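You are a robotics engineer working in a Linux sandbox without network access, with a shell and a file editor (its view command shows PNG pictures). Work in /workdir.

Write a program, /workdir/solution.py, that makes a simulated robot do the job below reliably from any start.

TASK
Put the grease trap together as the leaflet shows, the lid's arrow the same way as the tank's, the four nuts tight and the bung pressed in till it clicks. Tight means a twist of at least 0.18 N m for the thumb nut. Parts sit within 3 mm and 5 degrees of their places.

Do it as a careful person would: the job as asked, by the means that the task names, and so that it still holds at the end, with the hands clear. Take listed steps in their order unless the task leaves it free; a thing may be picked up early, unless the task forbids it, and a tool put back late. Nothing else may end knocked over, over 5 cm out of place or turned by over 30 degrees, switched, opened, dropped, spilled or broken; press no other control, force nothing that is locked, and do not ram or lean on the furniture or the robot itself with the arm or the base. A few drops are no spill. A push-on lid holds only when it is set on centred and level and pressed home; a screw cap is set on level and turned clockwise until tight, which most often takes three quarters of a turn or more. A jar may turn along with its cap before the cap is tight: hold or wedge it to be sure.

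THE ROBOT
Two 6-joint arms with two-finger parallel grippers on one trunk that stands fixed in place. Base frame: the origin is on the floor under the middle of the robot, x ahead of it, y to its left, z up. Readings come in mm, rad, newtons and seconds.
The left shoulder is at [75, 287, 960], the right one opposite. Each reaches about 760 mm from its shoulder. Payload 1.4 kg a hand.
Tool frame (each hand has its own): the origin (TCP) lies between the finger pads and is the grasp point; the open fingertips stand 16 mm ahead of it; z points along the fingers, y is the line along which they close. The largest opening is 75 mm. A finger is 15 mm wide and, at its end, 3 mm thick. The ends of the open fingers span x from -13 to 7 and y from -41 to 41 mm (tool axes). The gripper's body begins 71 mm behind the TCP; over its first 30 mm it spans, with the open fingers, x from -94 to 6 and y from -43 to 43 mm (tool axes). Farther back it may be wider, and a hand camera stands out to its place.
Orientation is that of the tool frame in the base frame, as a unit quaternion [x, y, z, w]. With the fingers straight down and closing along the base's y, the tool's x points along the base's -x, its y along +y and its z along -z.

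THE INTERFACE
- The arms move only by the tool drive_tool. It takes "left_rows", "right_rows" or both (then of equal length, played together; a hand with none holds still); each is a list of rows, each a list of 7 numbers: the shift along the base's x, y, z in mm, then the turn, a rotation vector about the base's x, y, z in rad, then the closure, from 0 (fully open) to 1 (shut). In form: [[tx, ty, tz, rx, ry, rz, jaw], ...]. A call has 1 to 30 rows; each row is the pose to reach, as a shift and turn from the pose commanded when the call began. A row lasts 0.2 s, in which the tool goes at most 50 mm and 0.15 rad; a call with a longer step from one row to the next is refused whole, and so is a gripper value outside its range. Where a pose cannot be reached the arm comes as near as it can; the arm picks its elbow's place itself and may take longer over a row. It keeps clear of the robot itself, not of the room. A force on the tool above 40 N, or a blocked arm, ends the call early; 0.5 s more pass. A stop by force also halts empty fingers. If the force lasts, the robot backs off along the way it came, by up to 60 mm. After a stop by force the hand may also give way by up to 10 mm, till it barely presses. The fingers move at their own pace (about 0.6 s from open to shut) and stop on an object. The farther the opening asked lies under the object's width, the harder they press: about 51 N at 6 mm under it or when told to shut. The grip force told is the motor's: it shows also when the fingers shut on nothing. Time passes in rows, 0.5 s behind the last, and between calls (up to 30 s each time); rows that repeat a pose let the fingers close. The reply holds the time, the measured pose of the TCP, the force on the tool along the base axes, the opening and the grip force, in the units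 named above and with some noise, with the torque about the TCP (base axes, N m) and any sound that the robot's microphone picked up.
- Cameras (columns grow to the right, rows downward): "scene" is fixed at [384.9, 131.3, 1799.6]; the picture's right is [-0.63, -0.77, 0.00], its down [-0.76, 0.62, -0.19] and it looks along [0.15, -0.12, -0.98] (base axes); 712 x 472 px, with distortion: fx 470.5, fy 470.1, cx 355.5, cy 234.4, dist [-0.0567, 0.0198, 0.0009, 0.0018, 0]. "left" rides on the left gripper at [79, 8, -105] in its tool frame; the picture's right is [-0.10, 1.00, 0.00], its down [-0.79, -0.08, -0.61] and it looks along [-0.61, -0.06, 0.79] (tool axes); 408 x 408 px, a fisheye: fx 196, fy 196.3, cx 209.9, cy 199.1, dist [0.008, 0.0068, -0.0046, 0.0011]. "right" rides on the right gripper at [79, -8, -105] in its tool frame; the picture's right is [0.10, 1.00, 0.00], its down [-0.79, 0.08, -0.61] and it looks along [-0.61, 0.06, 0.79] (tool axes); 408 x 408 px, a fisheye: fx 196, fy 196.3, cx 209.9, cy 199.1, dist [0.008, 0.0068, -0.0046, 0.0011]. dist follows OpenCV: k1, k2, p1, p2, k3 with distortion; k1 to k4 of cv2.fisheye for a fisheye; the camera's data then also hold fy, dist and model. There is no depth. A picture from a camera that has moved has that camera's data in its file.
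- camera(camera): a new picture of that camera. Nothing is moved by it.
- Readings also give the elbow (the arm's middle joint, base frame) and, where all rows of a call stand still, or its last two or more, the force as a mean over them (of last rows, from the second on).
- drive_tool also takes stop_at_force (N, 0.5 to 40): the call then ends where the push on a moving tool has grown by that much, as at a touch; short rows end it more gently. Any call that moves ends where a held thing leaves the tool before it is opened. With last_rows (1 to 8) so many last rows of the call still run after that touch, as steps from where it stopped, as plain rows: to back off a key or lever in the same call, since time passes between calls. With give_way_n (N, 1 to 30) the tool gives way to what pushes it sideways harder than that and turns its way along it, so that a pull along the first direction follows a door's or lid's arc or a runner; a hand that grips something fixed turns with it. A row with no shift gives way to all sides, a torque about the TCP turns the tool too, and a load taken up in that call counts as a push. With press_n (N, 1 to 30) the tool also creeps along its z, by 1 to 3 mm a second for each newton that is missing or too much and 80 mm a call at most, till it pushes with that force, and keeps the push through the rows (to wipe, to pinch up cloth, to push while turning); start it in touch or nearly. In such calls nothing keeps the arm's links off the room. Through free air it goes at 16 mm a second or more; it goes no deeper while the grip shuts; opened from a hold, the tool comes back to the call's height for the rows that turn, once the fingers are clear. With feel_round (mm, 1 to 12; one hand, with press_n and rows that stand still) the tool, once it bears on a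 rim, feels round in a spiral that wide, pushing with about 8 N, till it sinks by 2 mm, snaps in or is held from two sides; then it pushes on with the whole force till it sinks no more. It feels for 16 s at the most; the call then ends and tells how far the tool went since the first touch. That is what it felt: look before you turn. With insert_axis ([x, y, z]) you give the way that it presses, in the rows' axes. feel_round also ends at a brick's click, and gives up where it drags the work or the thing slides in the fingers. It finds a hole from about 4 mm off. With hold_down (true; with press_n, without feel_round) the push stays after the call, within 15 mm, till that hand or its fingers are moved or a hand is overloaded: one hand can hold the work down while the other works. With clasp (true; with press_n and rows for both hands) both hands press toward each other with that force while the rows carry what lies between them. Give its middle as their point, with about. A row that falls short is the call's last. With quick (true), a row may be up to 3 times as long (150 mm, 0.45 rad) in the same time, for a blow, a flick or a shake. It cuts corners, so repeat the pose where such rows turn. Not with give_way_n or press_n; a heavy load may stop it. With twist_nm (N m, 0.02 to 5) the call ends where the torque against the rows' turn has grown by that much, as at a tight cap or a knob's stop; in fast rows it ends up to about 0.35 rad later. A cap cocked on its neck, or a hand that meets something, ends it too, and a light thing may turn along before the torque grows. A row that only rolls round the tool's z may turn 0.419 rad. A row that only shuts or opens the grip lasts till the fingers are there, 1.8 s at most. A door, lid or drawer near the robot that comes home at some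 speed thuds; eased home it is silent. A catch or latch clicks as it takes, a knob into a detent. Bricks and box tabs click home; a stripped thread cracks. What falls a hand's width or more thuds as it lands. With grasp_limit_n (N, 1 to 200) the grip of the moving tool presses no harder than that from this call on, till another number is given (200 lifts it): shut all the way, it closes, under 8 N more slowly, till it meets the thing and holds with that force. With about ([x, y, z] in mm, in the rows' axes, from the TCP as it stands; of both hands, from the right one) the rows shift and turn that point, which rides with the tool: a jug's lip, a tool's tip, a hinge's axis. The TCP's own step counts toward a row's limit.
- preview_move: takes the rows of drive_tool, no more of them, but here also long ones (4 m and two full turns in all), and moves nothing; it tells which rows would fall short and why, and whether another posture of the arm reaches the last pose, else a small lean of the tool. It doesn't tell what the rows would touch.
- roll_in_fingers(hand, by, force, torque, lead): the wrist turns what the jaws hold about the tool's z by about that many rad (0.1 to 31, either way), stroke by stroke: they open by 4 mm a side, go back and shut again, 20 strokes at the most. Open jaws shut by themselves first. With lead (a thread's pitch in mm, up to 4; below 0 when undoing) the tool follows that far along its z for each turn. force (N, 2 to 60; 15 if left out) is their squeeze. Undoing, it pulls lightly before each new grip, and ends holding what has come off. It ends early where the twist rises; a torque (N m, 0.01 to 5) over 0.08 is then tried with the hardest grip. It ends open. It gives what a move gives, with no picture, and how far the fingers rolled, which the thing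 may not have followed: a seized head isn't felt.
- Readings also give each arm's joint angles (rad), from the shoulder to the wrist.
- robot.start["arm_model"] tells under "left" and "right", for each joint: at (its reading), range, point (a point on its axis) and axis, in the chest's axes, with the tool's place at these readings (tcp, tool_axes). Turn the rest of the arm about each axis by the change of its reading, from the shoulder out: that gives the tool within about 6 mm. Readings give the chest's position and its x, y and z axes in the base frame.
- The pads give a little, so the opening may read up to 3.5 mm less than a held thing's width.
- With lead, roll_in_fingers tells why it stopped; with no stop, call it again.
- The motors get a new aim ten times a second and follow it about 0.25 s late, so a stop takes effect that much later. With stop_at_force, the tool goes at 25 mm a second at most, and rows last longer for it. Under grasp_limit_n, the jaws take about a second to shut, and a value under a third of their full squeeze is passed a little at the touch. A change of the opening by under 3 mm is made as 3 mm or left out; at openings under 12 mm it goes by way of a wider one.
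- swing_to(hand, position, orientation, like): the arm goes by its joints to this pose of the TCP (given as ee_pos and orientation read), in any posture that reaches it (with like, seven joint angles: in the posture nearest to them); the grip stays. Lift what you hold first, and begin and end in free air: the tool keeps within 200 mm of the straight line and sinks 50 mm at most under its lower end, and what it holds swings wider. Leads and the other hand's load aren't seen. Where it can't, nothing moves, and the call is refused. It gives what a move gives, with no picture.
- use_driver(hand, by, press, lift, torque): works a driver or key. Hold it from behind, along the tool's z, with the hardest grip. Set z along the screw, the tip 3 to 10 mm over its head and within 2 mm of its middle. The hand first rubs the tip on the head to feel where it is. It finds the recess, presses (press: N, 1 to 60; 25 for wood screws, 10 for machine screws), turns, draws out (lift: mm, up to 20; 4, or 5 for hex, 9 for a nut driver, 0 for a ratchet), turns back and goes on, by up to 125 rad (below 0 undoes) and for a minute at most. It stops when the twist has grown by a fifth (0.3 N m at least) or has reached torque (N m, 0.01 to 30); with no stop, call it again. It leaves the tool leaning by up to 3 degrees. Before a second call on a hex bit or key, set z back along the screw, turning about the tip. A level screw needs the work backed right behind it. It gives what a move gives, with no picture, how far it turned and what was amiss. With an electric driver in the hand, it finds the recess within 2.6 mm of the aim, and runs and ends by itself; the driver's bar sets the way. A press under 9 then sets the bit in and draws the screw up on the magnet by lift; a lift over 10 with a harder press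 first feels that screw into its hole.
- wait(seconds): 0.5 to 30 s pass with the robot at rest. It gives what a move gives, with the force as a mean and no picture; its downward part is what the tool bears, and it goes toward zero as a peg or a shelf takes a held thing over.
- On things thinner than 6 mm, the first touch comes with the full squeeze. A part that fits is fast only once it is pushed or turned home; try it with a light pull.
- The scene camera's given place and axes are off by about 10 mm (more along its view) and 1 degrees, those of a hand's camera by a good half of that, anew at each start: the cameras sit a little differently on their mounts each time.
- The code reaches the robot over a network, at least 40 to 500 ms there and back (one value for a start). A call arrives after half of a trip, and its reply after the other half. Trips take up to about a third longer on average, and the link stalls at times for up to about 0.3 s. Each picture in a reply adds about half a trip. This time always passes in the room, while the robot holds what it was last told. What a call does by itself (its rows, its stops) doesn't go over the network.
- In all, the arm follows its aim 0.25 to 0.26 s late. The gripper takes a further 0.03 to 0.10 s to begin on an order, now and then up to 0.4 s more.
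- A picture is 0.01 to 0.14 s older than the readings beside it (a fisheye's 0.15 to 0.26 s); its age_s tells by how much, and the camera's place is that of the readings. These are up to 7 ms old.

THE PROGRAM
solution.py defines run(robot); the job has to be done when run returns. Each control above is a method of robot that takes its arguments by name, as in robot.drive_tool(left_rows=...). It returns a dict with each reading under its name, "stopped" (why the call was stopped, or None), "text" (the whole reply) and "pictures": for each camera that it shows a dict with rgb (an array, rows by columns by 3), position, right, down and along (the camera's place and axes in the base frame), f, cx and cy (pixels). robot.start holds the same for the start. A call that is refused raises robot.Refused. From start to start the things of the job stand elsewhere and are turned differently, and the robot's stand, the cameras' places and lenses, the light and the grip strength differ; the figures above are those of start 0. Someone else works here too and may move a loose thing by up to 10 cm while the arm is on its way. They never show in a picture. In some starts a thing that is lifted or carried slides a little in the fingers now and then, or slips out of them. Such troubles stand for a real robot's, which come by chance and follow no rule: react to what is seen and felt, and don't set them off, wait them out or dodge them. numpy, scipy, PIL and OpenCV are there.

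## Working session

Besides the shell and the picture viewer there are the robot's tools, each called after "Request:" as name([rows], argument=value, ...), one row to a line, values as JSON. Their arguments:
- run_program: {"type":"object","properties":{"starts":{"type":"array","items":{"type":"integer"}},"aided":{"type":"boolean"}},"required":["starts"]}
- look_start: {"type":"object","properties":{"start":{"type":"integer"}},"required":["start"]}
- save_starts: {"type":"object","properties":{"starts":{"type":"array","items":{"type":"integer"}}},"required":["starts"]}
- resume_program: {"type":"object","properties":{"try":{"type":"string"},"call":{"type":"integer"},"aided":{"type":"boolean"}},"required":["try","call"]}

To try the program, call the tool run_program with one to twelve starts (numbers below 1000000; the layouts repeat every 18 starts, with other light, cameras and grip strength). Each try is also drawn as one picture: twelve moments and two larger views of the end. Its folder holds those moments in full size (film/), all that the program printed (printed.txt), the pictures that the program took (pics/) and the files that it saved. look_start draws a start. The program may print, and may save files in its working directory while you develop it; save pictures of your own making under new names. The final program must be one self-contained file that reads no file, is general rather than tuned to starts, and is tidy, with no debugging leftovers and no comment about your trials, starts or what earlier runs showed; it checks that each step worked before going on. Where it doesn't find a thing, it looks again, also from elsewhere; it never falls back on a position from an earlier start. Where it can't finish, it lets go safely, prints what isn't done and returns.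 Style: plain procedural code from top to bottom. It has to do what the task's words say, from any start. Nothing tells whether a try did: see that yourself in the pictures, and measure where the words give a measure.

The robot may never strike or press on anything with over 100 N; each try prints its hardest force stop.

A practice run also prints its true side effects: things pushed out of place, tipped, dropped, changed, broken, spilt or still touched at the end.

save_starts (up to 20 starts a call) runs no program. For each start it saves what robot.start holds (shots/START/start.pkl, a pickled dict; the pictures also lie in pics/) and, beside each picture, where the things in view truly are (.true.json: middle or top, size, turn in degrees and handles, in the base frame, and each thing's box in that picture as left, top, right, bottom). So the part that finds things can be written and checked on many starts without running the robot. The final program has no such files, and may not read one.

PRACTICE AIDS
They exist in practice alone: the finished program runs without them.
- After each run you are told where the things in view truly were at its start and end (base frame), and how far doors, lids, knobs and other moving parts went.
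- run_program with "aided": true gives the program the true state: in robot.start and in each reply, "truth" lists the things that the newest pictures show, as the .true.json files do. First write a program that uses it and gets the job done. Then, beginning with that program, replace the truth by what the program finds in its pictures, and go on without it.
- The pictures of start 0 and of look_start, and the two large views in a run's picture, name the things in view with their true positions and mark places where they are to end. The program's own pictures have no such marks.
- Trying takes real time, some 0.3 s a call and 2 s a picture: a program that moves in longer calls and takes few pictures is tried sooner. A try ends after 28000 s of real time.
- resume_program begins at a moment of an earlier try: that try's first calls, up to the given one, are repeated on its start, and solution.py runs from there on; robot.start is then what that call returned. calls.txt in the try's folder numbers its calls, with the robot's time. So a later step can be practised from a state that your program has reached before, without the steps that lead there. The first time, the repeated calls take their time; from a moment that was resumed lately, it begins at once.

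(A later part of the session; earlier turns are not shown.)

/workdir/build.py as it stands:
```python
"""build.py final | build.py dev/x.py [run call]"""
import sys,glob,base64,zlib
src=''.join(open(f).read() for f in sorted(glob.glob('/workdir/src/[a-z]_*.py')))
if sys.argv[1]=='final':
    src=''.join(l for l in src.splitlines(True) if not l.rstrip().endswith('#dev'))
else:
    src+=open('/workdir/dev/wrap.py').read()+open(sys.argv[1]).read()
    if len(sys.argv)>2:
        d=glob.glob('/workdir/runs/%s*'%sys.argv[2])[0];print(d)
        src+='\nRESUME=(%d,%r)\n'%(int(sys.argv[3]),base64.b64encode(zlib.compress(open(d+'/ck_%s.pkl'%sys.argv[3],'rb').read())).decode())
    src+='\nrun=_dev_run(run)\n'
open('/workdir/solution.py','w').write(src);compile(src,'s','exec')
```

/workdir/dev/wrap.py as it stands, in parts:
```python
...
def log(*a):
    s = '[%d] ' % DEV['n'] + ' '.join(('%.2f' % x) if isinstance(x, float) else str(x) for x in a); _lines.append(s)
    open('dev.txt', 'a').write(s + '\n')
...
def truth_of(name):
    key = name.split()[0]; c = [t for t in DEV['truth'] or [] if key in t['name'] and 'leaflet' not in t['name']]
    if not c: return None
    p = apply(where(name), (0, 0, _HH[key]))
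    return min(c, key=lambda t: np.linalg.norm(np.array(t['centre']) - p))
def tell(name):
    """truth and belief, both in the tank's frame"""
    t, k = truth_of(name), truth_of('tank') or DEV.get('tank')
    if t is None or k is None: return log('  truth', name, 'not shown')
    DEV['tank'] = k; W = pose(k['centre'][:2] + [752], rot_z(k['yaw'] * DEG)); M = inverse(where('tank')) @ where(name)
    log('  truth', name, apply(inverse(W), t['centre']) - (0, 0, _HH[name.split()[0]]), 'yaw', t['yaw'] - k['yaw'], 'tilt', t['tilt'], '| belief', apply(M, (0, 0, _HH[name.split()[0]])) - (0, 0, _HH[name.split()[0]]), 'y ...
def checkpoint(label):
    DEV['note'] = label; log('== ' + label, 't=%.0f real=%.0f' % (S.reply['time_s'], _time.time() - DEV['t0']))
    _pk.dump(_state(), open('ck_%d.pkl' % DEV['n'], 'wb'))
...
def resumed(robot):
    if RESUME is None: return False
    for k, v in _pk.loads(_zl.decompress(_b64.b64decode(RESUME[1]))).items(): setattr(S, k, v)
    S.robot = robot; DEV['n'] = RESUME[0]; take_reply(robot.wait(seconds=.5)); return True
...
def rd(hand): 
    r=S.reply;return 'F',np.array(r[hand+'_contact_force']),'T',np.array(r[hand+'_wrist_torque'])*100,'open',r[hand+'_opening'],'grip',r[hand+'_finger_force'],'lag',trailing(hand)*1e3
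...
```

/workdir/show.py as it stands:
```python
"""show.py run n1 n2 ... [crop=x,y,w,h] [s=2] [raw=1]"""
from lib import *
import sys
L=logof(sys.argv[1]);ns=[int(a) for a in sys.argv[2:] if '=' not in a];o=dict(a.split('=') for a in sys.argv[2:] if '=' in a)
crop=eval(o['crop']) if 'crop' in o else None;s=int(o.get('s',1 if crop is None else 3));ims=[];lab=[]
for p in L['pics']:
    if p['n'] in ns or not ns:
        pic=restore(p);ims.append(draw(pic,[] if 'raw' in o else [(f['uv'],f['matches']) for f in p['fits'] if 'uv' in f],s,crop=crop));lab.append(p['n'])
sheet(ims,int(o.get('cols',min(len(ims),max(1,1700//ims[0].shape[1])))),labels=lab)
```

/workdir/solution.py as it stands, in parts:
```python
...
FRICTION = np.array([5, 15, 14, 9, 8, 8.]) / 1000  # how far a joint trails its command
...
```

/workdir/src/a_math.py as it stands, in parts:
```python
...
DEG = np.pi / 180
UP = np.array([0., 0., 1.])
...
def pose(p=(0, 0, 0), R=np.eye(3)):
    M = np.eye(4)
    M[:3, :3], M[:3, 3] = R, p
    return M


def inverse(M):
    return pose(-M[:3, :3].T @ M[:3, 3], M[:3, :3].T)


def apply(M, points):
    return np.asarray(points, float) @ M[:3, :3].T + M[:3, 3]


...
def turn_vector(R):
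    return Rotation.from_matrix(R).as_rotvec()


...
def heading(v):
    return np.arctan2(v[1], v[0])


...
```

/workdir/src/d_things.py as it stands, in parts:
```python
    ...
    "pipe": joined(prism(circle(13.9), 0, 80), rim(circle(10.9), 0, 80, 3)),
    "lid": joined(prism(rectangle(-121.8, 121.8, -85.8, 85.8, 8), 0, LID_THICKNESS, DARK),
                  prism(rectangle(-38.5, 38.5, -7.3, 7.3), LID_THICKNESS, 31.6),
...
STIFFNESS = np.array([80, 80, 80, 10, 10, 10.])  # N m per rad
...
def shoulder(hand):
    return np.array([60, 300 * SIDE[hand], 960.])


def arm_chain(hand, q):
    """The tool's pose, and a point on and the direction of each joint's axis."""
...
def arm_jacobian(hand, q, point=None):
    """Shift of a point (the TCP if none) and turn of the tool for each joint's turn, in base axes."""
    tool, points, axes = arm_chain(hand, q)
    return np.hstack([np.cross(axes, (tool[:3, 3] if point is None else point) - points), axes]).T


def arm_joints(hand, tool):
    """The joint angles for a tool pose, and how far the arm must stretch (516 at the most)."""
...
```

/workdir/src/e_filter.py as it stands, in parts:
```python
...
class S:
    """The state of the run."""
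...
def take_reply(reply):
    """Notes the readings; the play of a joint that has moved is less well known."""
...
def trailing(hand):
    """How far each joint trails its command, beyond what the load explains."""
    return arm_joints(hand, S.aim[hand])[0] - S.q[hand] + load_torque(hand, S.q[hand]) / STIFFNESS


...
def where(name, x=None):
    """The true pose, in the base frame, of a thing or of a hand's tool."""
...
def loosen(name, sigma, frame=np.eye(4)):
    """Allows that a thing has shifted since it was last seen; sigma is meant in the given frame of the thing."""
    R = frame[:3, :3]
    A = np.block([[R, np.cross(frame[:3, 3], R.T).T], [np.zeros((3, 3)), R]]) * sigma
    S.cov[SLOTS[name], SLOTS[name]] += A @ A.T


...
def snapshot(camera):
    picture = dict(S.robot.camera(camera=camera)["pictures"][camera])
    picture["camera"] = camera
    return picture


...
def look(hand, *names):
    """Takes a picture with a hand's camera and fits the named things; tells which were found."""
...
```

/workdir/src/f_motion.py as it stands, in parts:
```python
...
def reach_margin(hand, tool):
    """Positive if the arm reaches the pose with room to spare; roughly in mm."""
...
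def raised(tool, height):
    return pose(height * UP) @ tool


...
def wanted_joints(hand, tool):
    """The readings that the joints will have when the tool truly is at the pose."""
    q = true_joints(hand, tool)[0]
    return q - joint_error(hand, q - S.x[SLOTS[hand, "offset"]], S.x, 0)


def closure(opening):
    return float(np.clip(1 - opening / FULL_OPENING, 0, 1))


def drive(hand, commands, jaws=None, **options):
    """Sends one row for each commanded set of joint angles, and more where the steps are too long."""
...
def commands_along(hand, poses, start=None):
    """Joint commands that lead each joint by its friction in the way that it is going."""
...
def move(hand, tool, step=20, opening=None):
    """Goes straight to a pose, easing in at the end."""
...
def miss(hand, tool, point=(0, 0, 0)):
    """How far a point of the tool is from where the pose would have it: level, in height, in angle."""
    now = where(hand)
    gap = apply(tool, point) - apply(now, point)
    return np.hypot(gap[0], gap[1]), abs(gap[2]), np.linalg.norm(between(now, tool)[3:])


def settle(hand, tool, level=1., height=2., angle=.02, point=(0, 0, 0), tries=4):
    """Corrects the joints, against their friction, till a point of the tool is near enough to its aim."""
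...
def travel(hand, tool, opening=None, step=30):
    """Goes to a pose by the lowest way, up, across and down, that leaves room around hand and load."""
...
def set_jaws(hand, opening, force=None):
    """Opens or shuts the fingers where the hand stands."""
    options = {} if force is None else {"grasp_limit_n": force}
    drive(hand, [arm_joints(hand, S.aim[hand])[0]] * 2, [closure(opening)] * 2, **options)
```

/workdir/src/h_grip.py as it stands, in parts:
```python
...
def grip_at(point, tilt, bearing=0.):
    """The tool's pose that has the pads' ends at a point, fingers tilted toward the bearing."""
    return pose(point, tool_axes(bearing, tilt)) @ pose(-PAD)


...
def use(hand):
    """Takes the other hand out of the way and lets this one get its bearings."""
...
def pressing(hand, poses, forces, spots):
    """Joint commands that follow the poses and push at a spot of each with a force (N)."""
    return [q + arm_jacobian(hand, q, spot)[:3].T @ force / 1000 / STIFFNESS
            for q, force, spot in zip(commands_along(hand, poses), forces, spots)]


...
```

```bash
cd /workdir && cat > dev/n4.py <<'EOF'
def run(robot):
    resumed(robot); hand='right'; name='nut 1'
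    R=where(hand)[:3,:3]; TIP=np.array([7.,0,15.5])
    def tip_at(a,r,dz=0):
        return pose(apply(where(name),(r*np.cos(a),r*np.sin(a),18+dz)),R)@pose(-TIP)
    set_jaws(hand,0,15)
    move(hand,tip_at(0,8,6),7);look(hand,'tank','lid',name);settle(hand,tip_at(0,8,4),1,2);look(hand,'tank','lid',name);tell(name)
    for force,rows in ((3,10),(3,10),(2,14),(4,8)):
        A=-np.arange(0,29)*2*np.pi/rows
        A=A[:1+rows*(28//rows)]
        poses=[tip_at(a,8) for a in A]
        drive(hand,pressing(hand,poses,[-force*UP]*len(A),[apply(p,TIP) for p in poses]))
        log('tip',apply(inverse(where(name))@where(hand),TIP),'turns',(len(A)-1)/rows,*rd(hand))
        look(hand,'tank','lid');tell(name)
EOF
python3 build.py dev/n4.py 020_start11 223; python3 show.py 020_start11 207 214 218 220 223 s=2 cols=3 crop=54,104,300,280
```

```text
/workdir/runs/020_start11
```

Request:
resume_program(try="020_start11", call=223, aided=true)

```text
start 11: the program ran to its end; ended at 382 s after 15 calls; force stops 0; side effects: gt nut is still touched; picture: runs/021_start11/film.png
truly, at the start (base frame, mm): grease trap tank middle [445.0, -15.0, 818.0], turned -87.0 degrees; perforated screen middle [486.0, -303.0, 797.0], turned -87.0 degrees; arched baffle middle [480.0, -204.0, 798.0], turned -87.0 degrees; low weir middle [483.0, -254.0, 788.0], turned -87.0 degrees; crumb strainer middle [341.0, -237.0, 798.0], turned 3.0 degrees; outlet pipe middle [347.0, -346.0, 792.0], turned -87.0 degrees; trap lid middle [388.0, 244.0, 768.0], turned 3.0 degrees; thumb nut middle [291.0, 101.0, 761.0], turned -87.0 degrees; thumb nut middle [295.0, 41.0, 761.0], turned -87.0 degrees; thumb nut middle [298.0, -19.0, 761.0], turned -87.0 degrees; thumb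 nut middle [302.0, -79.0, 761.0], turned -87.0 degrees; inspection bung middle [305.0, -139.0, 765.0], turned -87.0 degrees; white parts board middle [403.0, -18.0, 754.0], turned -87.0 degrees
truly, at the end (base frame, mm): grease trap tank middle [445.0, -15.0, 818.0], turned -87.0 degrees; trap lid middle [446.0, -16.0, 881.0], turned -87.0 degrees; thumb nut middle [513.0, 97.0, 886.0], turned -106.0 degrees; thumb nut middle [295.0, 41.0, 761.0], turned -87.0 degrees; thumb nut middle [298.0, -19.0, 761.0], turned -87.0 degrees; thumb nut middle [302.0, -79.0, 761.0], turned -87.0 degrees; inspection bung middle [305.0, -139.0, 765.0], turned -87.0 degrees; white parts board middle [403.0, -18.0, 754.0], turned -87.0 degrees; grease trap leaflet middle [767.0, 1.0, 873.0], turned -97.0 degrees; tart middle [516.0, 433.0, 754.0], turned 147.0 degrees; tart middle [516.0, 516.0, 754.0], turned 90.0 degrees; tart middle [600.0, 432.0, 754.0], turned -99.0 degrees; tart middle [684.0, 433.0, 754.0], turned 15.0 degrees; pizza box left front ear middle [481.0, 664.0, 741.0], turned to -0.0 degrees (shut 90.0, open 0.0); tart middle [600.0, 515.0, 754.0], turned -156.0 degrees; baking tray middle [600.0, 474.0, 744.0], turned 90.0 degrees
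truly, parts that move: pizza box left front ear turns from 90 (shut) to 0 (open) degrees: -0 at the start, -0 to -0 on the way, -0 at the end
```

```bash
cd /workdir && grep -v "None \[\| load .* moved 0" runs/021_start11/dev.txt | cut -c1-200
```

```text
[227]   see right lid False 211 0.54 [0. 0. 0. 0. 0. 0.]
[227]   see right nut 1 True 47 0.84 [ 0.   0.1 -0.2  0.2 -0.  -0. ]
[230]   see right lid True 205 0.56 [-0.6 -0.   0.1 -0.1 -0.   0.1]
[230]   see right nut 1 True 52 0.87 [-0.2 -0.1  0.3  0.1  0.   0. ]
[230]   truth nut 1 [-108.3   73.8  125. ] yaw -19.00 tilt 0 | belief [-107.8   73.8  126. ] yaw 0.5 tilt 0.3
[231] tip [ 1.4  1.1 15.8] turns 2.00 F [4.8 5.5 1.2] T [-1.  2. -4.] open 0.00 grip 0.00 lag [-0.7 -5.5 31.5 60.7 18.4 -2.3]
[232]   see right lid True 133 0.60 [ 0.6  0.3 -0.1  0.1 -0.1  0.1]
[232]   truth nut 1 [-108.3   73.8  125. ] yaw -19.00 tilt 0 | belief [-107.9   73.7  126. ] yaw 0.5 tilt 0.3
[233] tip [ 0.   0.3 15.8] turns 2.00 F [5.3 4.9 2.3] T [ 2. -1. -1.] open 0.00 grip 0.00 lag [-3.3 -4.  26.4 67.9 11.5 -2.3]
[234]   see right lid True 132 0.62 [-0.1 -0.  -0.1  0.   0.   0.1]
[234]   truth nut 1 [-108.3   73.8  125. ] yaw -19.00 tilt 0 | belief [-107.9   73.7  126. ] yaw 0.5 tilt 0.3
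[235] tip [ 0.5  0.8 16.5] turns 2.00 F [6.1 5.1 0.8] T [2. 8. 3.] open 0.00 grip 0.00 lag [ -1.6 -10.9  23.9  49.6  18.4  -2.8]
[236]   see right lid True 134 0.61 [0.1 0.1 0.1 0.1 0.  0. ]
[236]   truth nut 1 [-108.3   73.8  125. ] yaw -19.00 tilt 0 | belief [-107.9   73.8  126. ] yaw 0.5 tilt 0.3
[237] tip [ 0.  -0.  16.5] turns 3.00 F [5.8 6.1 2.2] T [-2.  2.  0.] open 0.00 grip 0.00 lag [-4.5  2.4 33.1 79.4 10.1 -0.3]
[238]   see right lid True 132 0.62 [-0.1 -0.1  0.1  0.   0.   0. ]
[238]   truth nut 1 [-108.3   73.8  125. ] yaw -19.00 tilt 0 | belief [-107.9   73.8  126. ] yaw 0.5 tilt 0.3
[238] end real=83
```

View /workdir/v/a.png

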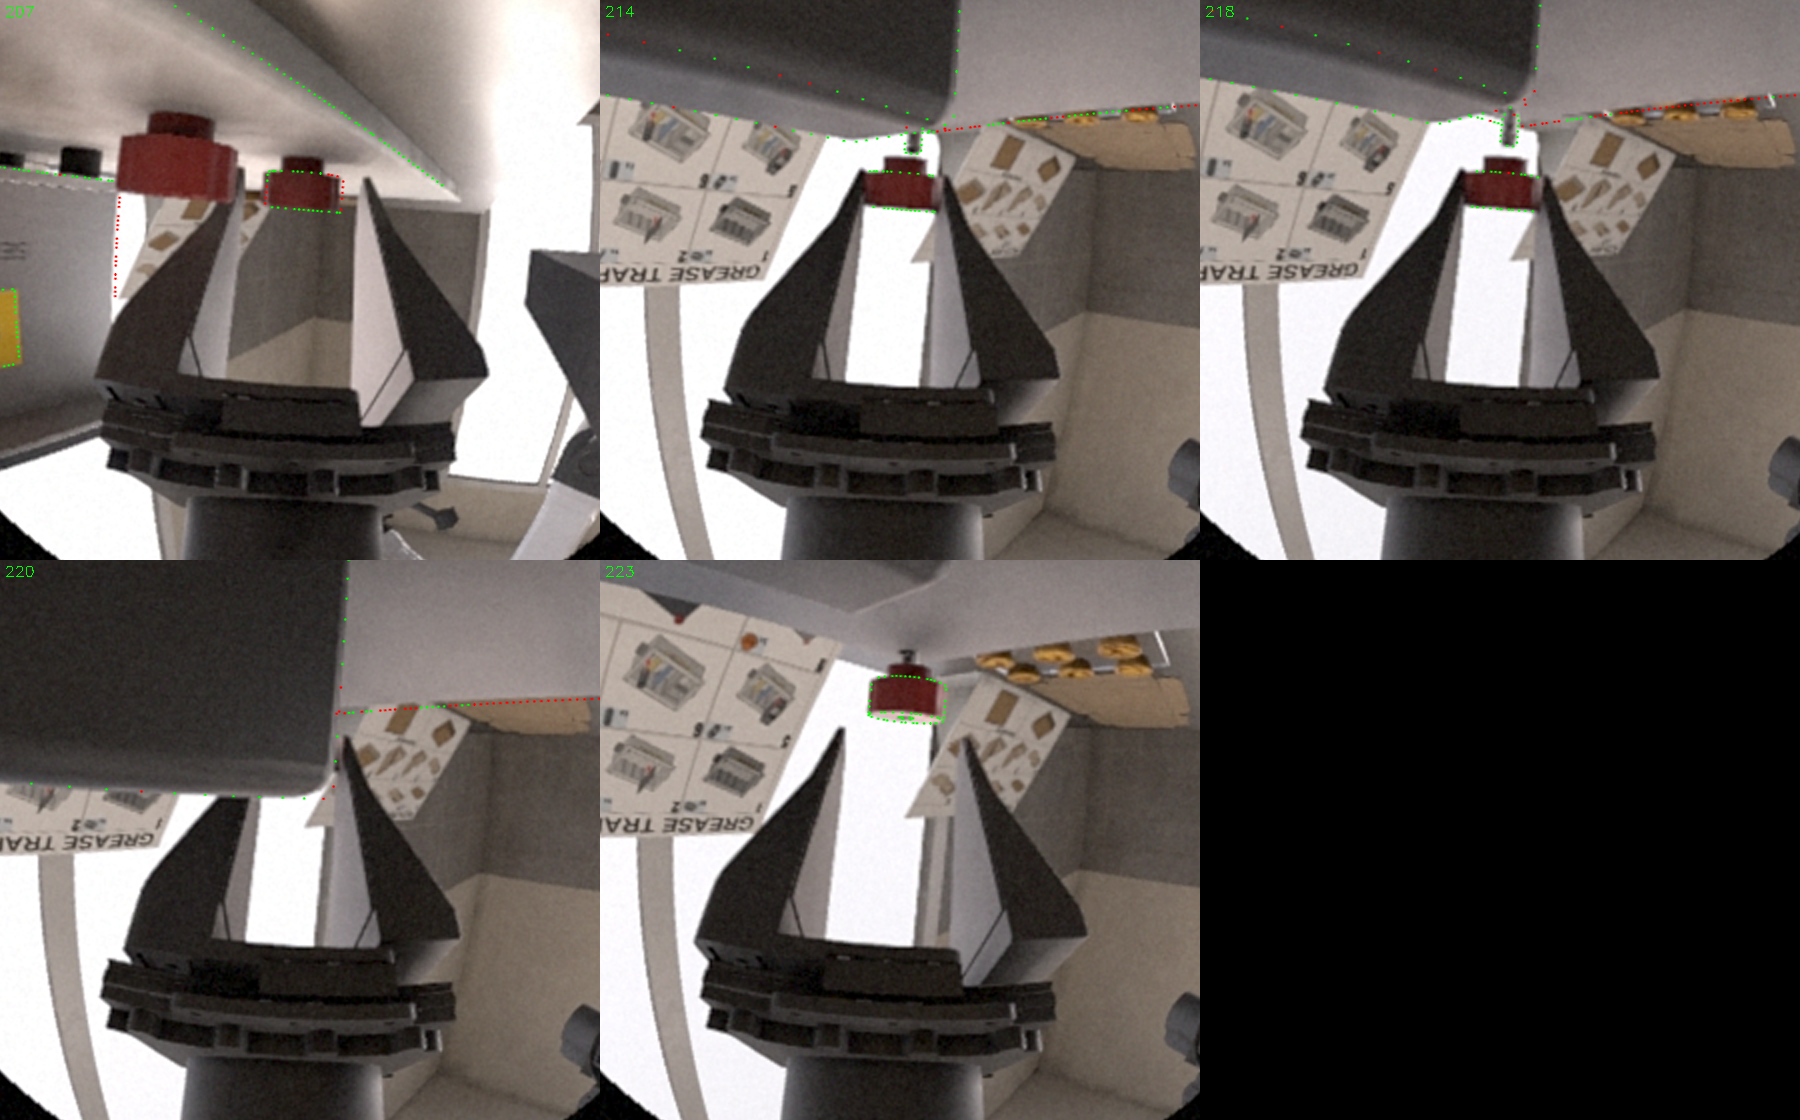

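```bash
cd /workdir && cat > dev/n4.py <<'EOF'
def run(robot):
    resumed(robot); hand='right'; name='nut 1'
    R=where(hand)[:3,:3]; TIP=np.array([7.,0,15.5])
    set_jaws(hand,0,15)
    def tip_at(a,r,dz=0):
        return pose(apply(where(name),(r*np.cos(a),r*np.sin(a),18+dz)),R)@pose(-TIP)
    move(hand,tip_at(0,9,6),7);look(hand,'tank','lid',name);settle(hand,tip_at(0,9,2),.7,2);look(hand,'tank','lid',name);tell(name)
    W=where(name)[:3,:3]
    for force,side in ((4,0),(4,1),(4,1.5),(4,2),(4,2.5),(5,3),(5,3),(5,3),(5,3)):
        t=apply(inverse(where(name))@where(hand),TIP);a=heading(t)
        A=a-np.array([.2,.4,.6])*(side>0)
        poses=[tip_at(a,9) for a in A]
        drive(hand,pressing(hand,poses,[-force*UP+side*W@(np.sin(a),-np.cos(a),0) for a in A],[apply(p,TIP) for p in poses]))
        log(force,side,'tip',apply(inverse(where(name))@where(hand),TIP),*rd(hand))
        snapshot(hand);tell(name)
EOF
python3 build.py dev/n4.py 020_start11 223
```

```text
/workdir/runs/020_start11
```

Request:
resume_program(try="020_start11", call=223, aided=true)

```text
start 11: the program ran to its end; ended at 374 s after 26 calls; force stops 0; side effects: gt nut is still touched; picture: runs/022_start11/film.png
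truly, at the start (base frame, mm): grease trap tank middle [445.0, -15.0, 818.0], turned -87.0 degrees; perforated screen middle [486.0, -303.0, 797.0], turned -87.0 degrees; arched baffle middle [480.0, -204.0, 798.0], turned -87.0 degrees; low weir middle [483.0, -254.0, 788.0], turned -87.0 degrees; crumb strainer middle [341.0, -237.0, 798.0], turned 3.0 degrees; outlet pipe middle [347.0, -346.0, 792.0], turned -87.0 degrees; trap lid middle [388.0, 244.0, 768.0], turned 3.0 degrees; thumb nut middle [291.0, 101.0, 761.0], turned -87.0 degrees; thumb nut middle [295.0, 41.0, 761.0], turned -87.0 degrees; thumb nut middle [298.0, -19.0, 761.0], turned -87.0 degrees; thumb nut middle [302.0, -79.0, 761.0], turned -87.0 degrees; inspection bung middle [305.0, -139.0, 765.0], turned -87.0 degrees; white parts board middle [403.0, -18.0, 754.0], turned -87.0 degrees
truly, at the end (base frame, mm): grease trap tank middle [445.0, -15.0, 818.0], turned -87.0 degrees; trap lid middle [446.0, -16.0, 881.0], turned -87.0 degrees; thumb nut middle [513.0, 97.0, 886.0], turned -108.0 degrees; thumb nut middle [295.0, 41.0, 761.0], turned -87.0 degrees; thumb nut middle [298.0, -19.0, 761.0], turned -87.0 degrees; thumb nut middle [302.0, -79.0, 761.0], turned -87.0 degrees; inspection bung middle [305.0, -139.0, 765.0], turned -87.0 degrees; white parts board middle [403.0, -18.0, 754.0], turned -87.0 degrees; grease trap leaflet middle [767.0, 1.0, 873.0], turned -97.0 degrees; tart middle [516.0, 433.0, 754.0], turned 147.0 degrees; tart middle [516.0, 516.0, 754.0], turned 90.0 degrees; tart middle [600.0, 432.0, 754.0], turned -99.0 degrees; tart middle [684.0, 433.0, 754.0], turned 15.0 degrees; baking tray middle [600.0, 474.0, 744.0], turned 90.0 degrees; tart middle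 [600.0, 515.0, 754.0], turned -156.0 degrees
truly, parts that move: pizza box left front ear turns from 90 (shut) to 0 (open) degrees: -0 at the start, -0 to -0 on the way, -0 at the end
```

```bash
cd /workdir && grep -v "None \[\| load .* moved 0" runs/022_start11/dev.txt | cut -c1-170
```

```text
[227]   see right lid True 222 0.57 [-0.2  0.1  0.1 -0.1 -0.   0.1]
[227]   see right nut 1 True 44 0.86 [ 0.  -0.   0.1  0.   0.2 -0. ]
[231]   see right lid True 215 0.58 [-0.1 -0.1  0.3 -0.2 -0.1  0. ]
[231]   see right nut 1 True 46 0.81 [-0.1 -0.1  0.1  0.   0.   0. ]
[231]   truth nut 1 [-108.3   73.8  125. ] yaw -19.00 tilt 0 | belief [-107.8   73.7  126. ] yaw 0.5 tilt 0.1
[232] 4 0 tip [ 9.  -0.3 17.5] F [-3.1 -2.7  3.8] T [ 2. -5.  0.] open 0.00 grip 0.00 lag [-1.3 43.4  3.6 67.4  4.   5.1]
[233]   truth nut 1 [-108.3   73.8  125. ] yaw -19.00 tilt 0 | belief [-107.8   73.7  126. ] yaw 0.5 tilt 0.1
[234] 4 1 tip [ 6.5 -4.4 18.4] F [1.4 0.9 4.7] T [-3. -2.  2.] open 0.00 grip 0.00 lag [11.5 12.3 30.6 68.3 -7.8  9.3]
[235]   truth nut 1 [-108.3   73.8  125. ] yaw -19.00 tilt 0 | belief [-107.8   73.7  126. ] yaw 0.5 tilt 0.1
[236] 4 1.50 tip [ 5.5 -5.  18. ] F [ 2.3 -1.4  3.9] T [-5. -1.  6.] open 0.00 grip 0.00 lag [ 19.6  29.6  19.1  69.4 -20.4  15.3]
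[237]   truth nut 1 [-108.3   73.8  125. ] yaw -19.00 tilt 0 | belief [-107.8   73.7  126. ] yaw 0.5 tilt 0.1
[238] 4 2 tip [ 5.2 -5.2 18.1] F [ 0.3 -3.3  4.2] T [-2. -4.  1.] open 0.00 grip 0.00 lag [ 23.1  36.    6.6  57.9 -31.5  14. ]
[239]   truth nut 1 [-108.3   73.8  125. ] yaw -20.00 tilt 0 | belief [-107.8   73.7  126. ] yaw 0.5 tilt 0.1
[240] 4 2.50 tip [ -0.7 -29.6  -4.7] F [-2. -2.  1.] T [-4.  2.  3.] open 0.00 grip 0.10 lag [  9.1  18.8 -15.8   5.8   8.9   2.8]
[241]   truth nut 1 [-108.3   73.8  125. ] yaw -21.00 tilt 0 | belief [-107.8   73.7  126. ] yaw 0.5 tilt 0.1
[242] 5 3 tip [ -2.9 -19.6  -5. ] F [-6.3 -4.   1.5] T [-2. -7. -5.] open 0.00 grip 0.10 lag [  1.3  26.3 -19.7   7.7  14.5  -1.8]
[243]   truth nut 1 [-108.3   73.8  125. ] yaw -21.00 tilt 0 | belief [-107.8   73.7  126. ] yaw 0.5 tilt 0.1
[244] 5 3 tip [ -4.3 -19.6  -5.2] F [-5.4 -3.5 -0.2] T [ 3. -8.  2.] open 0.00 grip 0.00 lag [ -2.2  28.5 -25.1  11.   20.3  -2.8]
[245]   truth nut 1 [-108.3   73.8  125. ] yaw -21.00 tilt 0 | belief [-107.8   73.7  126. ] yaw 0.5 tilt 0.1
[246] 5 3 tip [ -5.5 -19.   -5.2] F [-6.7 -4.   0.2] T [-1. -9. -3.] open 0.00 grip 0.10 lag [ -4.6  27.3 -24.2  12.5  25.2  -2.4]
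[247]   truth nut 1 [-108.3   73.8  125. ] yaw -21.00 tilt 0 | belief [-107.8   73.7  126. ] yaw 0.5 tilt 0.1
[248] 5 3 tip [ -5.9 -19.1  -5.3] F [-8.8 -6.9 -0.3] T [ 9. -7.  0.] open 0.00 grip 0.10 lag [ -7.7  24.7 -15.7   0.6  28.1   0. ]
[249]   truth nut 1 [-108.3   73.8  125. ] yaw -21.00 tilt 0 | belief [-107.8   73.7  126. ] yaw 0.5 tilt 0.1
[249] end real=19
```

```bash
cd /workdir && cat > dev/n5.py <<'EOF'
def send(hand, steps, **options):
    start, rows = S.aim[hand], []
    for q, jaw in steps:
        S.aim[hand], S.jaw[hand] = arm_chain(hand, q)[0], jaw
        rows.append([float(v) for v in (*(S.aim[hand][:3, 3] - start[:3, 3]), *turn_vector(S.aim[hand][:3, :3] @ start[:3, :3].T), jaw)])
    take_reply(S.robot.drive_tool(**{hand + "_rows": rows}, **options))
def twist(hand,name):
    J=arm_jacobian(hand,S.q[hand],where(name)[:3,3]+12*UP)
    w=np.linalg.solve(J.T,trailing(hand)*STIFFNESS);return w[:3]*1000,w[3:]*100
def run(robot):
    resumed(robot); hand='left'; name='nut 1'
    use(hand)
    b0=heading(where(name)[:3,3]-shoulder(hand))
    G=lambda b,t=25: pose(where(name)[:3,3])@grip_at((0,0,11.5),t*DEG,b0+b)
    log([round(reach_margin(hand,G(b*DEG))) for b in range(-80,81,20)])
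    lim=65*DEG
    travel(hand,raised(G(lim),25),40);look(hand,'tank','lid',name);move(hand,G(lim),8);look(hand,'tank','lid',name);settle(hand,G(lim),1.5,2,.03)
    for i in range(17):
        t0=S.reply['time_s']
        B=np.linspace(lim,-lim,9)[1:]
        fw=pressing(hand,[G(b) for b in B],[-2*UP]*8,[where(name)[:3,3]]*8)
        q0=arm_joints(hand,S.aim[hand])[0]
        send(hand,[(q0,1)]+[(q,1) for q in fw],quick=True,grasp_limit_n=9)
        log('turned',np.array(miss(hand,G(-lim))),*rd(hand)[4:],*twist(hand,name))
        q0=wanted_joints(hand,G(-lim))
        bw=commands_along(hand,[G(b) for b in np.linspace(-lim,lim,8)[1:]])
        send(hand,[(q0,closure(40))]+[(q,closure(40)) for q in bw],quick=True)
        loosen(name,(0,0,.5,0,0,0))
        look(hand,'tank','lid',name);log('back',np.array(miss(hand,G(lim))),'t',S.reply['time_s']-t0);tell(name)
    checkpoint('spun')
EOF
sed -i 's/0, LID_THICKNESS, DARK),/0, LID_THICKNESS),/' src/d_things.py
python3 build.py dev/n5.py 020_start11 223
```

```text
/workdir/runs/020_start11
```

Request:
resume_program(try="020_start11", call=223, aided=true)

```text
start 11: the program ran to its end; ended at 475 s after 59 calls; force stops 0; side effects: none; picture: runs/023_start11/film.png
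truly, at the start (base frame, mm): grease trap tank middle [445.0, -15.0, 818.0], turned -87.0 degrees; perforated screen middle [486.0, -303.0, 797.0], turned -87.0 degrees; arched baffle middle [480.0, -204.0, 798.0], turned -87.0 degrees; low weir middle [483.0, -254.0, 788.0], turned -87.0 degrees; crumb strainer middle [341.0, -237.0, 798.0], turned 3.0 degrees; outlet pipe middle [347.0, -346.0, 792.0], turned -87.0 degrees; trap lid middle [388.0, 244.0, 768.0], turned 3.0 degrees; thumb nut middle [291.0, 101.0, 761.0], turned -87.0 degrees; thumb nut middle [295.0, 41.0, 761.0], turned -87.0 degrees; thumb nut middle [298.0, -19.0, 761.0], turned -87.0 degrees; thumb nut middle [302.0, -79.0, 761.0], turned -87.0 degrees; inspection bung middle [305.0, -139.0, 765.0], turned -87.0 degrees; white parts board middle [403.0, -18.0, 754.0], turned -87.0 degrees
truly, at the end (base frame, mm): grease trap tank middle [445.0, -15.0, 818.0], turned -87.0 degrees; low weir middle [448.0, -70.0, 806.0], turned -87.0 degrees; outlet pipe middle [450.0, -100.0, 810.0], turned 4.0 degrees; trap lid middle [446.0, -16.0, 881.0], turned -87.0 degrees; thumb nut middle [513.0, 97.0, 880.0], turned -127.0 degrees; thumb nut middle [295.0, 41.0, 761.0], turned -87.0 degrees; thumb nut middle [298.0, -19.0, 761.0], turned -87.0 degrees; thumb nut middle [302.0, -79.0, 761.0], turned -87.0 degrees; inspection bung middle [305.0, -139.0, 765.0], turned -87.0 degrees; white parts board middle [403.0, -18.0, 754.0], turned -87.0 degrees; grease trap leaflet middle [767.0, 1.0, 873.0], turned -97.0 degrees; tart middle [516.0, 433.0, 754.0], turned 147.0 degrees; tart middle [600.0, 432.0, 754.0], turned -99.0 degrees; tart middle [684.0, 433.0, 754.0], turned 15.0 degrees; baking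 tray middle [600.0, 474.0, 744.0], turned 90.0 degrees; tart middle [516.0, 516.0, 754.0], turned 90.0 degrees
truly, parts that move: pizza box left front ear turns from 90 (shut) to 0 (open) degrees: -0 at the start, -0 to -0 on the way, -0 at the end
```

```bash
cd /workdir && grep -v "None \[\| load .* moved 0\|see left [tl]" runs/023_start11/dev.txt | cut -c1-170
```

```text
[225] [0, 21, 39, 50, 54, 50, 40, 23, 2]
[227]   see left nut 1 True 58 0.89 [-0.1  0.   0.5  0.2  0.1  0. ]
[229]   see left nut 1 True 63 0.86 [-0.4  0.1  0.1  0.2  0.2  0. ]
[232] turned [1.6 0.6 0. ] open 27.20 grip 11.80 lag [ -2.8  25.9  -4.5  10.4  -1.  -12.8] [16.9 -3.9  2.5] [ 138.8  426.1 -166.8]
[234]   see left nut 1 True 63 0.84 [-0.3  0.3 -0.4  0.1  0.  -0. ]
[234] back [0.2 1.3 0. ] t 5.90
[234]   truth nut 1 [-108.3   73.8  125. ] yaw 211.00 tilt 0 | belief [-108.3   74.1  126. ] yaw 0.5 tilt 0.4
[235] turned [1.5 1.4 0. ] open 27.20 grip 12.10 lag [-4.9 17.7  2.   2.6 -7.7 -5. ] [ 7.2 -1.1 -0.2] [ 33.4 180.1 -67.2]
[237]   see left nut 1 True 63 0.88 [-0.1 -0.  -0.4  0.   0.   0. ]
[237] back [0.4 0.2 0. ] t 6.60
[237]   truth nut 1 [-108.3   73.8  124. ] yaw 81.00 tilt 0 | belief [-108.3   74.2  125.7] yaw 0.5 tilt 0.4
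[238] turned [1.7 1.2 0. ] open 26.90 grip 9.10 lag [ -5.2  27.8 -14.1  15.4  -8.5 -14.4] [26.1 -6.   5.9] [ 218.   658.6 -246.5]
[240]   see left nut 1 True 62 0.88 [-0.1  0.  -0.8  0.   0.  -0. ]
[240] back [0.7 1.2 0. ] t 6.50
[240]   truth nut 1 [-108.3   73.8  124. ] yaw -48.00 tilt 0 | belief [-108.4   74.2  125.1] yaw 0.5 tilt 0.5
[241] turned [1.3 0.3 0. ] open 27.00 grip 11.90 lag [-4.9 17.6  8.5 -2.6 -6.  -6.8] [ 1.3  0.6 -2.8] [-27.6  28.4 -14.4]
[243]   see left nut 1 True 63 0.85 [-0.1  0.1 -0.4 -0.   0.1 -0. ]
[243] back [0.8 0.3 0. ] t 6.40
[243]   truth nut 1 [-108.3   73.8  124. ] yaw 182.00 tilt 0 | belief [-108.4   74.3  124.7] yaw 0.4 tilt 0.4
[244] turned [0.9 1.4 0. ] open 27.20 grip 11.00 lag [ -6.   21.8  -4.2   8.2  -6.6 -12.2] [14.8 -2.8  2.1] [ 104.4  370.  -141.1]
[246]   see left nut 1 True 63 0.88 [ 0.  -0.  -0.3 -0.   0.  -0. ]
[246] back [0.5 0.5 0. ] t 6.60
[246]   truth nut 1 [-108.3   73.8  123. ] yaw 52.00 tilt 0 | belief [-108.4   74.3  124.5] yaw 0.4 tilt 0.4
[247] turned [1.1 1.8 0. ] open 26.90 grip 11.40 lag [ -5.1  22.4  -6.9  10.5  -3.9 -14. ] [17.4 -3.6  3.1] [ 135.2  433.9 -167.2]
[249]   see left nut 1 True 63 0.88 [-0.   0.  -0.3 -0.   0.  -0. ]
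[249] back [0.2 0.6 0. ] t 7.00
[249]   truth nut 1 [-108.3   73.8  123. ] yaw -77.00 tilt 0 | belief [-108.5   74.3  124.1] yaw 0.4 tilt 0.3
[250] turned [1.3 1.6 0. ] open 27.00 grip 12.10 lag [ -4.4  24.5 -10.3  12.4  -2.9 -13.4] [21.2 -4.8  4.3] [ 176.4  530.6 -201.4]
[252]   see left nut 1 True 63 0.87 [-0.2 -0.  -0.6 -0.   0.   0. ]
[252] back [0.8 0.1 0. ] t 6.50
[252]   truth nut 1 [-108.3   73.8  122. ] yaw 153.00 tilt 0 | belief [-108.5   74.4  123.6] yaw 0.4 tilt 0.3
[253] turned [1.  0.7 0. ] open 27.20 grip 11.60 lag [ -4.2  20.5  -0.3   3.7  -1.9 -10.4] [10.5 -2.   0.6] [  70.6  259.4 -101. ]
[255]   see left nut 1 True 62 0.88 [-0.1  0.1 -0.8 -0.   0.   0. ]
[255] back [0.6 1.4 0. ] t 6.30
[255]   truth nut 1 [-108.3   73.8  122. ] yaw 24.00 tilt 0 | belief [-108.6   74.5  123. ] yaw 0.4 tilt 0.3
[256] turned [1.2 0.8 0. ] open 26.90 grip 11.30 lag [-4.8 19.2  7.6 -3.2 -4.3 -9.7] [ 2.7  0.2 -2.5] [-12.7  63.7 -29.6]
[258]   see left nut 1 True 62 0.88 [-0.1  0.1 -0.3  0.   0.   0. ]
[258] back [1.8 1.1 0. ] t 6.70
[258]   truth nut 1 [-108.3   73.8  122. ] yaw 253.00 tilt 0 | belief [-108.6   74.6  122.7] yaw 0.4 tilt 0.4
[259] turned [1.8 1.8 0. ] open 27.00 grip 12.40 lag [-4.4 22.2 -6.3  7.2 -4.5 -9.4] [16.4 -3.6  2.7] [ 126.7  408.4 -152.9]
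[261]   see left nut 1 True 63 0.83 [ 0.   0.  -0.5  0.  -0.  -0.1]
[261] back [1.2 0.3 0. ] t 6.50
[261]   truth nut 1 [-108.3   73.8  121. ] yaw 124.00 tilt 0 | belief [-108.6   74.6  122.3] yaw 0.3 tilt 0.4
[262] turned [1.1 0.2 0. ] open 27.40 grip 11.60 lag [ -5.   25.6  -6.9   8.8  -1.5 -15.2] [18.6 -4.   3. ] [ 146.8  464.5 -178.2]
[264]   see left nut 1 True 63 0.89 [-0.   0.  -0.4  0.   0.  -0. ]
[264] back [0.5 0.8 0. ] t 6.50
[264]   truth nut 1 [-108.3   73.8  121. ] yaw -3.00 tilt 0 | belief [-108.7   74.6  122. ] yaw 0.3 tilt 0.4
[265] turned [1.4 0.6 0. ] open 27.00 grip 9.80 lag [ -4.8  26.7 -10.3  10.8  -0.4 -12.9] [22.  -5.   4.2] [ 182.6  549.4 -207. ]
[267]   see left nut 1 True 63 0.89 [ 0.  -0.1 -0.5 -0.  -0.  -0. ]
[267] back [0.9 0.  0. ] t 6.40
[267]   truth nut 1 [-108.3   73.8  121. ] yaw 228.00 tilt 0 | belief [-108.7   74.6  121.7] yaw 0.3 tilt 0.4
[268] turned [1.3 0.2 0. ] open 26.90 grip 10.20 lag [ -4.   32.3 -17.5  16.6   1.9 -11.4] [30.5 -7.5  6.7] [ 271.1  764.8 -282.9]
[270]   see left nut 1 True 63 0.87 [-0.   0.1 -0.3  0.  -0.  -0. ]
[270] back [1.1 0.6 0. ] t 6.30
[270]   truth nut 1 [-108.3   73.8  120. ] yaw 100.00 tilt 0 | belief [-108.7   74.6  121.3] yaw 0.3 tilt 0.5
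[271] turned [1.4 2.2 0. ] open 27.20 grip 12.10 lag [ -4.6  23.9 -11.   11.6  -0.   -9.4] [21.1 -4.8  4.2] [ 176.6  524.7 -195.8]
[273]   see left nut 1 True 63 0.88 [ 0.  -0.  -0.7  0.  -0.  -0. ]
[273] back [0.5 1.2 0. ] t 6.70
[273]   truth nut 1 [-108.3   73.8  120. ] yaw -30.00 tilt 0 | belief [-108.7   74.7  120.8] yaw 0.2 tilt 0.5
[274] turned [0.5 1.1 0. ] open 27.20 grip 10.00 lag [-4.5 21.3  5.2  0.1  1.2 -9.9] [ 5.9 -0.7 -1.5] [ 24.4 142.8 -58.3]
[276]   see left nut 1 True 63 0.88 [ 0.  -0.1 -0.1  0.  -0.  -0. ]
[276] back [1.7 0.3 0. ] t 6.70
[276]   truth nut 1 [-108.3   73.8  120. ] yaw 200.00 tilt 0 | belief [-108.7   74.6  120.7] yaw 0.2 tilt 0.5
[277] turned [1.  1.2 0. ] open 26.90 grip 9.30 lag [-5.1 20.3 -1.   3.7 -1.1 -9.4] [10.9 -2.   0.6] [  72.2  267.4 -102.3]
[279]   see left nut 1 True 63 0.87 [-0.  -0.1 -0.4 -0.   0.  -0. ]
[279] back [1.2 0.7 0. ] t 6.50
[279]   truth nut 1 [-108.3   73.8  119. ] yaw 71.00 tilt 0 | belief [-108.7   74.6  120.4] yaw 0.2 tilt 0.5
[280] turned [1.2 1.5 0. ] open 27.20 grip 11.20 lag [ -5.1  25.3 -11.5  15.2   2.2 -28.4] [22.4 -4.6  4.5] [ 185.4  558.5 -228.5]
[282]   see left nut 1 True 63 0.88 [-0.  -0.1 -0.2 -0.   0.  -0. ]
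[282] back [0.1 0.5 0. ] t 6.50
[282]   truth nut 1 [-108.3   73.8  119. ] yaw -40.00 tilt 0 | belief [-108.7   74.6  120.1] yaw 0.2 tilt 0.5
[282] == spun t=474 real=100
[282] end real=100
```

```bash
cd /workdir && cat > dev/n6.py <<'EOF'
exec_=0
def twist(hand,name):
    J=arm_jacobian(hand,S.q[hand],where(name)[:3,3]+12*UP)
    dq=np.linalg.solve(J,(0,0,0,0,0,-1))
    return float(dq@(trailing(hand)*STIFFNESS)), float(abs(dq)@(FRICTION*STIFFNESS)),dq*100
def run(robot):
    resumed(robot); hand='left'; name='nut 1'
    b0=heading(where(name)[:3,3]-shoulder(hand))
    G=lambda b,t=25: pose(where(name)[:3,3])@grip_at((0,0,11.5),t*DEG,b0+b)
    move(hand,G(.5),15);look(hand,'tank','lid',name);settle(hand,G(.5),1,2,.03)
    b=.5
    for force,n in ((10,4),(20,5),(200,10)):
        set_jaws(hand,0,force)
        for i in range(n):
            b-=.02
            drive(hand,commands_along(hand,[G(b)]));snapshot(hand)
            actual=heading(-where(hand)[:3,0])-b0
            log(force,'cmd',b/DEG,'is',actual/DEG,'nut',truth_of(name)['yaw'],truth_of('tank')['yaw'],*twist(hand,name),*rd(hand))
EOF
python3 build.py dev/n6.py 023_start11 282
```

```text
/workdir/runs/023_start11
```

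Request:
resume_program(try="023_start11", call=282, aided=true)

```text
start 11: the program ran to its end; ended at 513 s after 46 calls; force stops 0; side effects: gt nut is still touched; picture: runs/024_start11/film.png
truly, at the start (base frame, mm): grease trap tank middle [445.0, -15.0, 818.0], turned -87.0 degrees; perforated screen middle [486.0, -303.0, 797.0], turned -87.0 degrees; arched baffle middle [480.0, -204.0, 798.0], turned -87.0 degrees; low weir middle [483.0, -254.0, 788.0], turned -87.0 degrees; crumb strainer middle [341.0, -237.0, 798.0], turned 3.0 degrees; outlet pipe middle [347.0, -346.0, 792.0], turned -87.0 degrees; trap lid middle [388.0, 244.0, 768.0], turned 3.0 degrees; thumb nut middle [291.0, 101.0, 761.0], turned -87.0 degrees; thumb nut middle [295.0, 41.0, 761.0], turned -87.0 degrees; thumb nut middle [298.0, -19.0, 761.0], turned -87.0 degrees; thumb nut middle [302.0, -79.0, 761.0], turned -87.0 degrees; inspection bung middle [305.0, -139.0, 765.0], turned -87.0 degrees; white parts board middle [403.0, -18.0, 754.0], turned -87.0 degrees
truly, at the end (base frame, mm): grease trap tank middle [445.0, -15.0, 818.0], turned -87.0 degrees; low weir middle [448.0, -70.0, 806.0], turned -87.0 degrees; outlet pipe middle [450.0, -100.0, 810.0], turned 4.0 degrees; trap lid middle [446.0, -16.0, 881.0], turned -87.0 degrees; thumb nut middle [513.0, 97.0, 880.0], turned -139.0 degrees; thumb nut middle [295.0, 41.0, 761.0], turned -87.0 degrees; thumb nut middle [298.0, -19.0, 761.0], turned -87.0 degrees; thumb nut middle [302.0, -79.0, 761.0], turned -87.0 degrees; inspection bung middle [305.0, -139.0, 765.0], turned -87.0 degrees; white parts board middle [403.0, -18.0, 754.0], turned -87.0 degrees; grease trap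 leaflet middle [767.0, 1.0, 873.0], turned -97.0 degrees; tart middle [516.0, 433.0, 754.0], turned 147.0 degrees; tart middle [600.0, 432.0, 754.0], turned -99.0 degrees; tart middle [684.0, 433.0, 754.0], turned 15.0 degrees; baking tray middle [600.0, 474.0, 744.0], turned 90.0 degrees; tart middle [516.0, 516.0, 754.0], turned 90.0 degrees
truly, parts that move: pizza box left front ear turns from 90 (shut) to 0 (open) degrees: -0 at the start, -0 to -0 on the way, -0 at the end
```

```bash
cd /workdir && grep -v "None \[\| load .* moved 0\|see left [tl]" runs/024_start11/dev.txt | cut -c1-250
```

```text
[285]   see left nut 1 True 64 0.84 [ 0.2 -0.3 -0.1 -0.  -0.1  0. ]
[290] 10 cmd 27.50 is 28.22 nut -127.00 -87.00 0.28 0.21 [ -5.3  -1.5   4.1 -16.4 -38.1 -99.2] F [-3.2  0.5 -0.1] T [21.  3. 17.] open 27.00 grip 10.70 lag [ -6.1   1.2  -1.8 -14.3  -8.  -20.9]
[292] 10 cmd 26.36 is 27.54 nut -127.00 -87.00 0.42 0.20 [ -5.4  -1.2   3.4 -15.6 -38.3 -99. ] F [ 2.6 -2.4  2.1] T [13.  2. 20.] open 27.00 grip 10.60 lag [ -5.6  -2.8  15.7 -17.  -11.  -28.5]
[294] 10 cmd 25.21 is 26.50 nut -128.00 -87.00 0.39 0.19 [ -5.7  -0.8   2.7 -14.7 -39.5 -98.8] F [ 6.7 -4.2  2.7] T [ 3.  3. 32.] open 27.00 grip 11.10 lag [ -6.6  -2.3   3.3  -4.5 -12.5 -29.5]
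[296] 10 cmd 24.06 is 25.34 nut -128.00 -87.00 0.38 0.16 [ -5.4  -0.2   1.6 -13.2 -38.9 -98.6] F [-7.3  2.6 -0.5] T [-4. -4. 27.] open 27.00 grip 11.30 lag [ -6.2  11.8  -8.1 -15.2 -11.3 -30.4]
[299] 20 cmd 22.92 is 24.24 nut -128.00 -87.00 0.38 0.15 [ -5.4   0.5   0.3 -11.7 -39.3 -98.4] F [ 6.1 -3.1  3.1] T [ 3.  7. 35.] open 26.90 grip 16.40 lag [ -4.8  -4.5  20.2 -19.7  -9.6 -30.2]
[301] 20 cmd 21.77 is 23.22 nut -129.00 -87.00 0.40 0.15 [ -5.7   0.7   0.1 -11.2 -40.4 -98.2] F [ 3.2 -2.3  1.3] T [-2.  4. 25.] open 26.90 grip 17.00 lag [ -5.2  -8.7   6.2  -6.1 -13.7 -32.1]
[303] 20 cmd 20.63 is 22.09 nut -129.00 -87.00 0.44 0.17 [ -5.6   1.2  -0.9  -9.9 -40.4 -98.1] F [-5.7  1.5  0.5] T [-13.  -7.  23.] open 27.00 grip 17.40 lag [ -6.6   9.6 -14.6 -10.6 -13.7 -32.9]
[305] 20 cmd 19.48 is 21.14 nut -129.00 -87.00 0.47 0.18 [ -5.6   1.7  -1.9  -8.7 -40.6 -97.9] F [-3.   1.1  0.2] T [-2.  2. 22.] open 27.00 grip 17.30 lag [ -6.4   7.7  -7.7 -13.1 -14.1 -36. ]
[307] 20 cmd 18.33 is 19.73 nut -129.00 -87.00 0.33 0.21 [ -5.6   2.7  -3.7  -6.6 -40.9 -97.7] F [ 0.5 -1.3 -0.3] T [ 6.  4. 26.] open 27.00 grip 17.70 lag [ -4.9  -0.3  10.  -12.   -8.9 -29.9]
[310] 200 cmd 17.19 is 18.91 nut -130.00 -87.00 0.35 0.22 [ -5.7   3.   -4.3  -5.6 -41.2 -97.6] F [ 3.4 -2.4  3.9] T [-4. 22. 30.] open 26.70 grip 54.20 lag [ -2.3  -2.6  13.4 -11.5 -10.3 -34.8]
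[312] 200 cmd 16.04 is 18.06 nut -131.00 -87.00 0.37 0.23 [ -5.7   3.3  -4.8  -4.7 -41.3 -97.5] F [ 2.7 -1.1  2.8] T [-14.   2.  25.] open 26.70 grip 54.40 lag [ -0.8  -5.9  15.9 -14.7 -12.2 -39.5]
[314] 200 cmd 14.90 is 17.23 nut -132.00 -87.00 0.39 0.25 [ -5.8   3.8  -5.8  -3.7 -41.7 -97.4] F [ 5.7 -4.7  1.8] T [14. 31. 44.] open 26.70 grip 54.10 lag [ -0.4 -11.1  14.4 -13.3 -14.6 -43.5]
[316] 200 cmd 13.75 is 16.10 nut -133.00 -87.00 0.45 0.25 [ -5.9   3.9  -5.9  -2.9 -42.2 -97.3] F [ 3.6 -1.2  1.8] T [-8. 11. 31.] open 26.70 grip 54.80 lag [ -0.4  -5.2   8.3  -7.  -15.6 -45.2]
[318] 200 cmd 12.61 is 14.91 nut -134.00 -87.00 0.60 0.28 [ -5.8   4.9  -7.8  -1.1 -42.2 -97.2] F [-5.4  0.9 -0.6] T [-12.  -5.  41.] open 26.70 grip 53.90 lag [ -2.9  10.8  -9.5  -7.6 -13.9 -44.3]
[320] 200 cmd 11.46 is 13.63 nut -135.00 -87.00 0.61 0.29 [ -5.8   5.2  -8.3   0.  -42.2 -97.1] F [-5.2  2.4 -0.6] T [-22. -10.  36.] open 26.70 grip 54.00 lag [ -2.   11.8 -11.3 -12.4 -13.9 -42.9]
[322] 200 cmd 10.31 is 12.93 nut -136.00 -87.00 0.60 0.31 [ -5.8   5.8  -9.4   1.2 -42.3 -97. ] F [-1.2 -1.3  0.9] T [-8.  8. 37.] open 26.70 grip 54.20 lag [ -3.    8.9   0.  -13.3 -15.4 -49.7]
[324] 200 cmd 9.17 is 11.76 nut -137.00 -87.00 0.48 0.33 [ -5.9   6.3 -10.4   2.5 -42.6 -96.9] F [ 3.6 -2.6  4.6] T [ 1. 18. 35.] open 26.70 grip 54.40 lag [ -2.3   5.3  11.3  -9.7 -14.9 -48.7]
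[326] 200 cmd 8.02 is 10.63 nut -138.00 -87.00 0.50 0.35 [ -5.9   6.9 -11.4   3.9 -42.6 -96.9] F [ 0.7 -2.5  3.8] T [-2. -3. 38.] open 26.70 grip 54.50 lag [ -1.2   7.8   7.6 -11.4 -14.4 -48.1]
[328] 200 cmd 6.88 is 9.79 nut -139.00 -87.00 0.54 0.35 [ -5.9   6.9 -11.5   4.4 -42.9 -96.9] F [ 2.  -2.   2.7] T [-13.  13.  39.] open 26.70 grip 54.20 lag [ -0.8   6.2  11.1 -10.4 -18.5 -54.3]
[328] end real=132
```

```bash
cd /workdir && sed -i 's/for force,n in ((10,4),(20,5),(200,10)):/for force,n in ((200,20),):/; s/b-=.02/b-=.07/' dev/n6.py && python3 build.py dev/n6.py 023_start11 282
```

```text
/workdir/runs/023_start11
```

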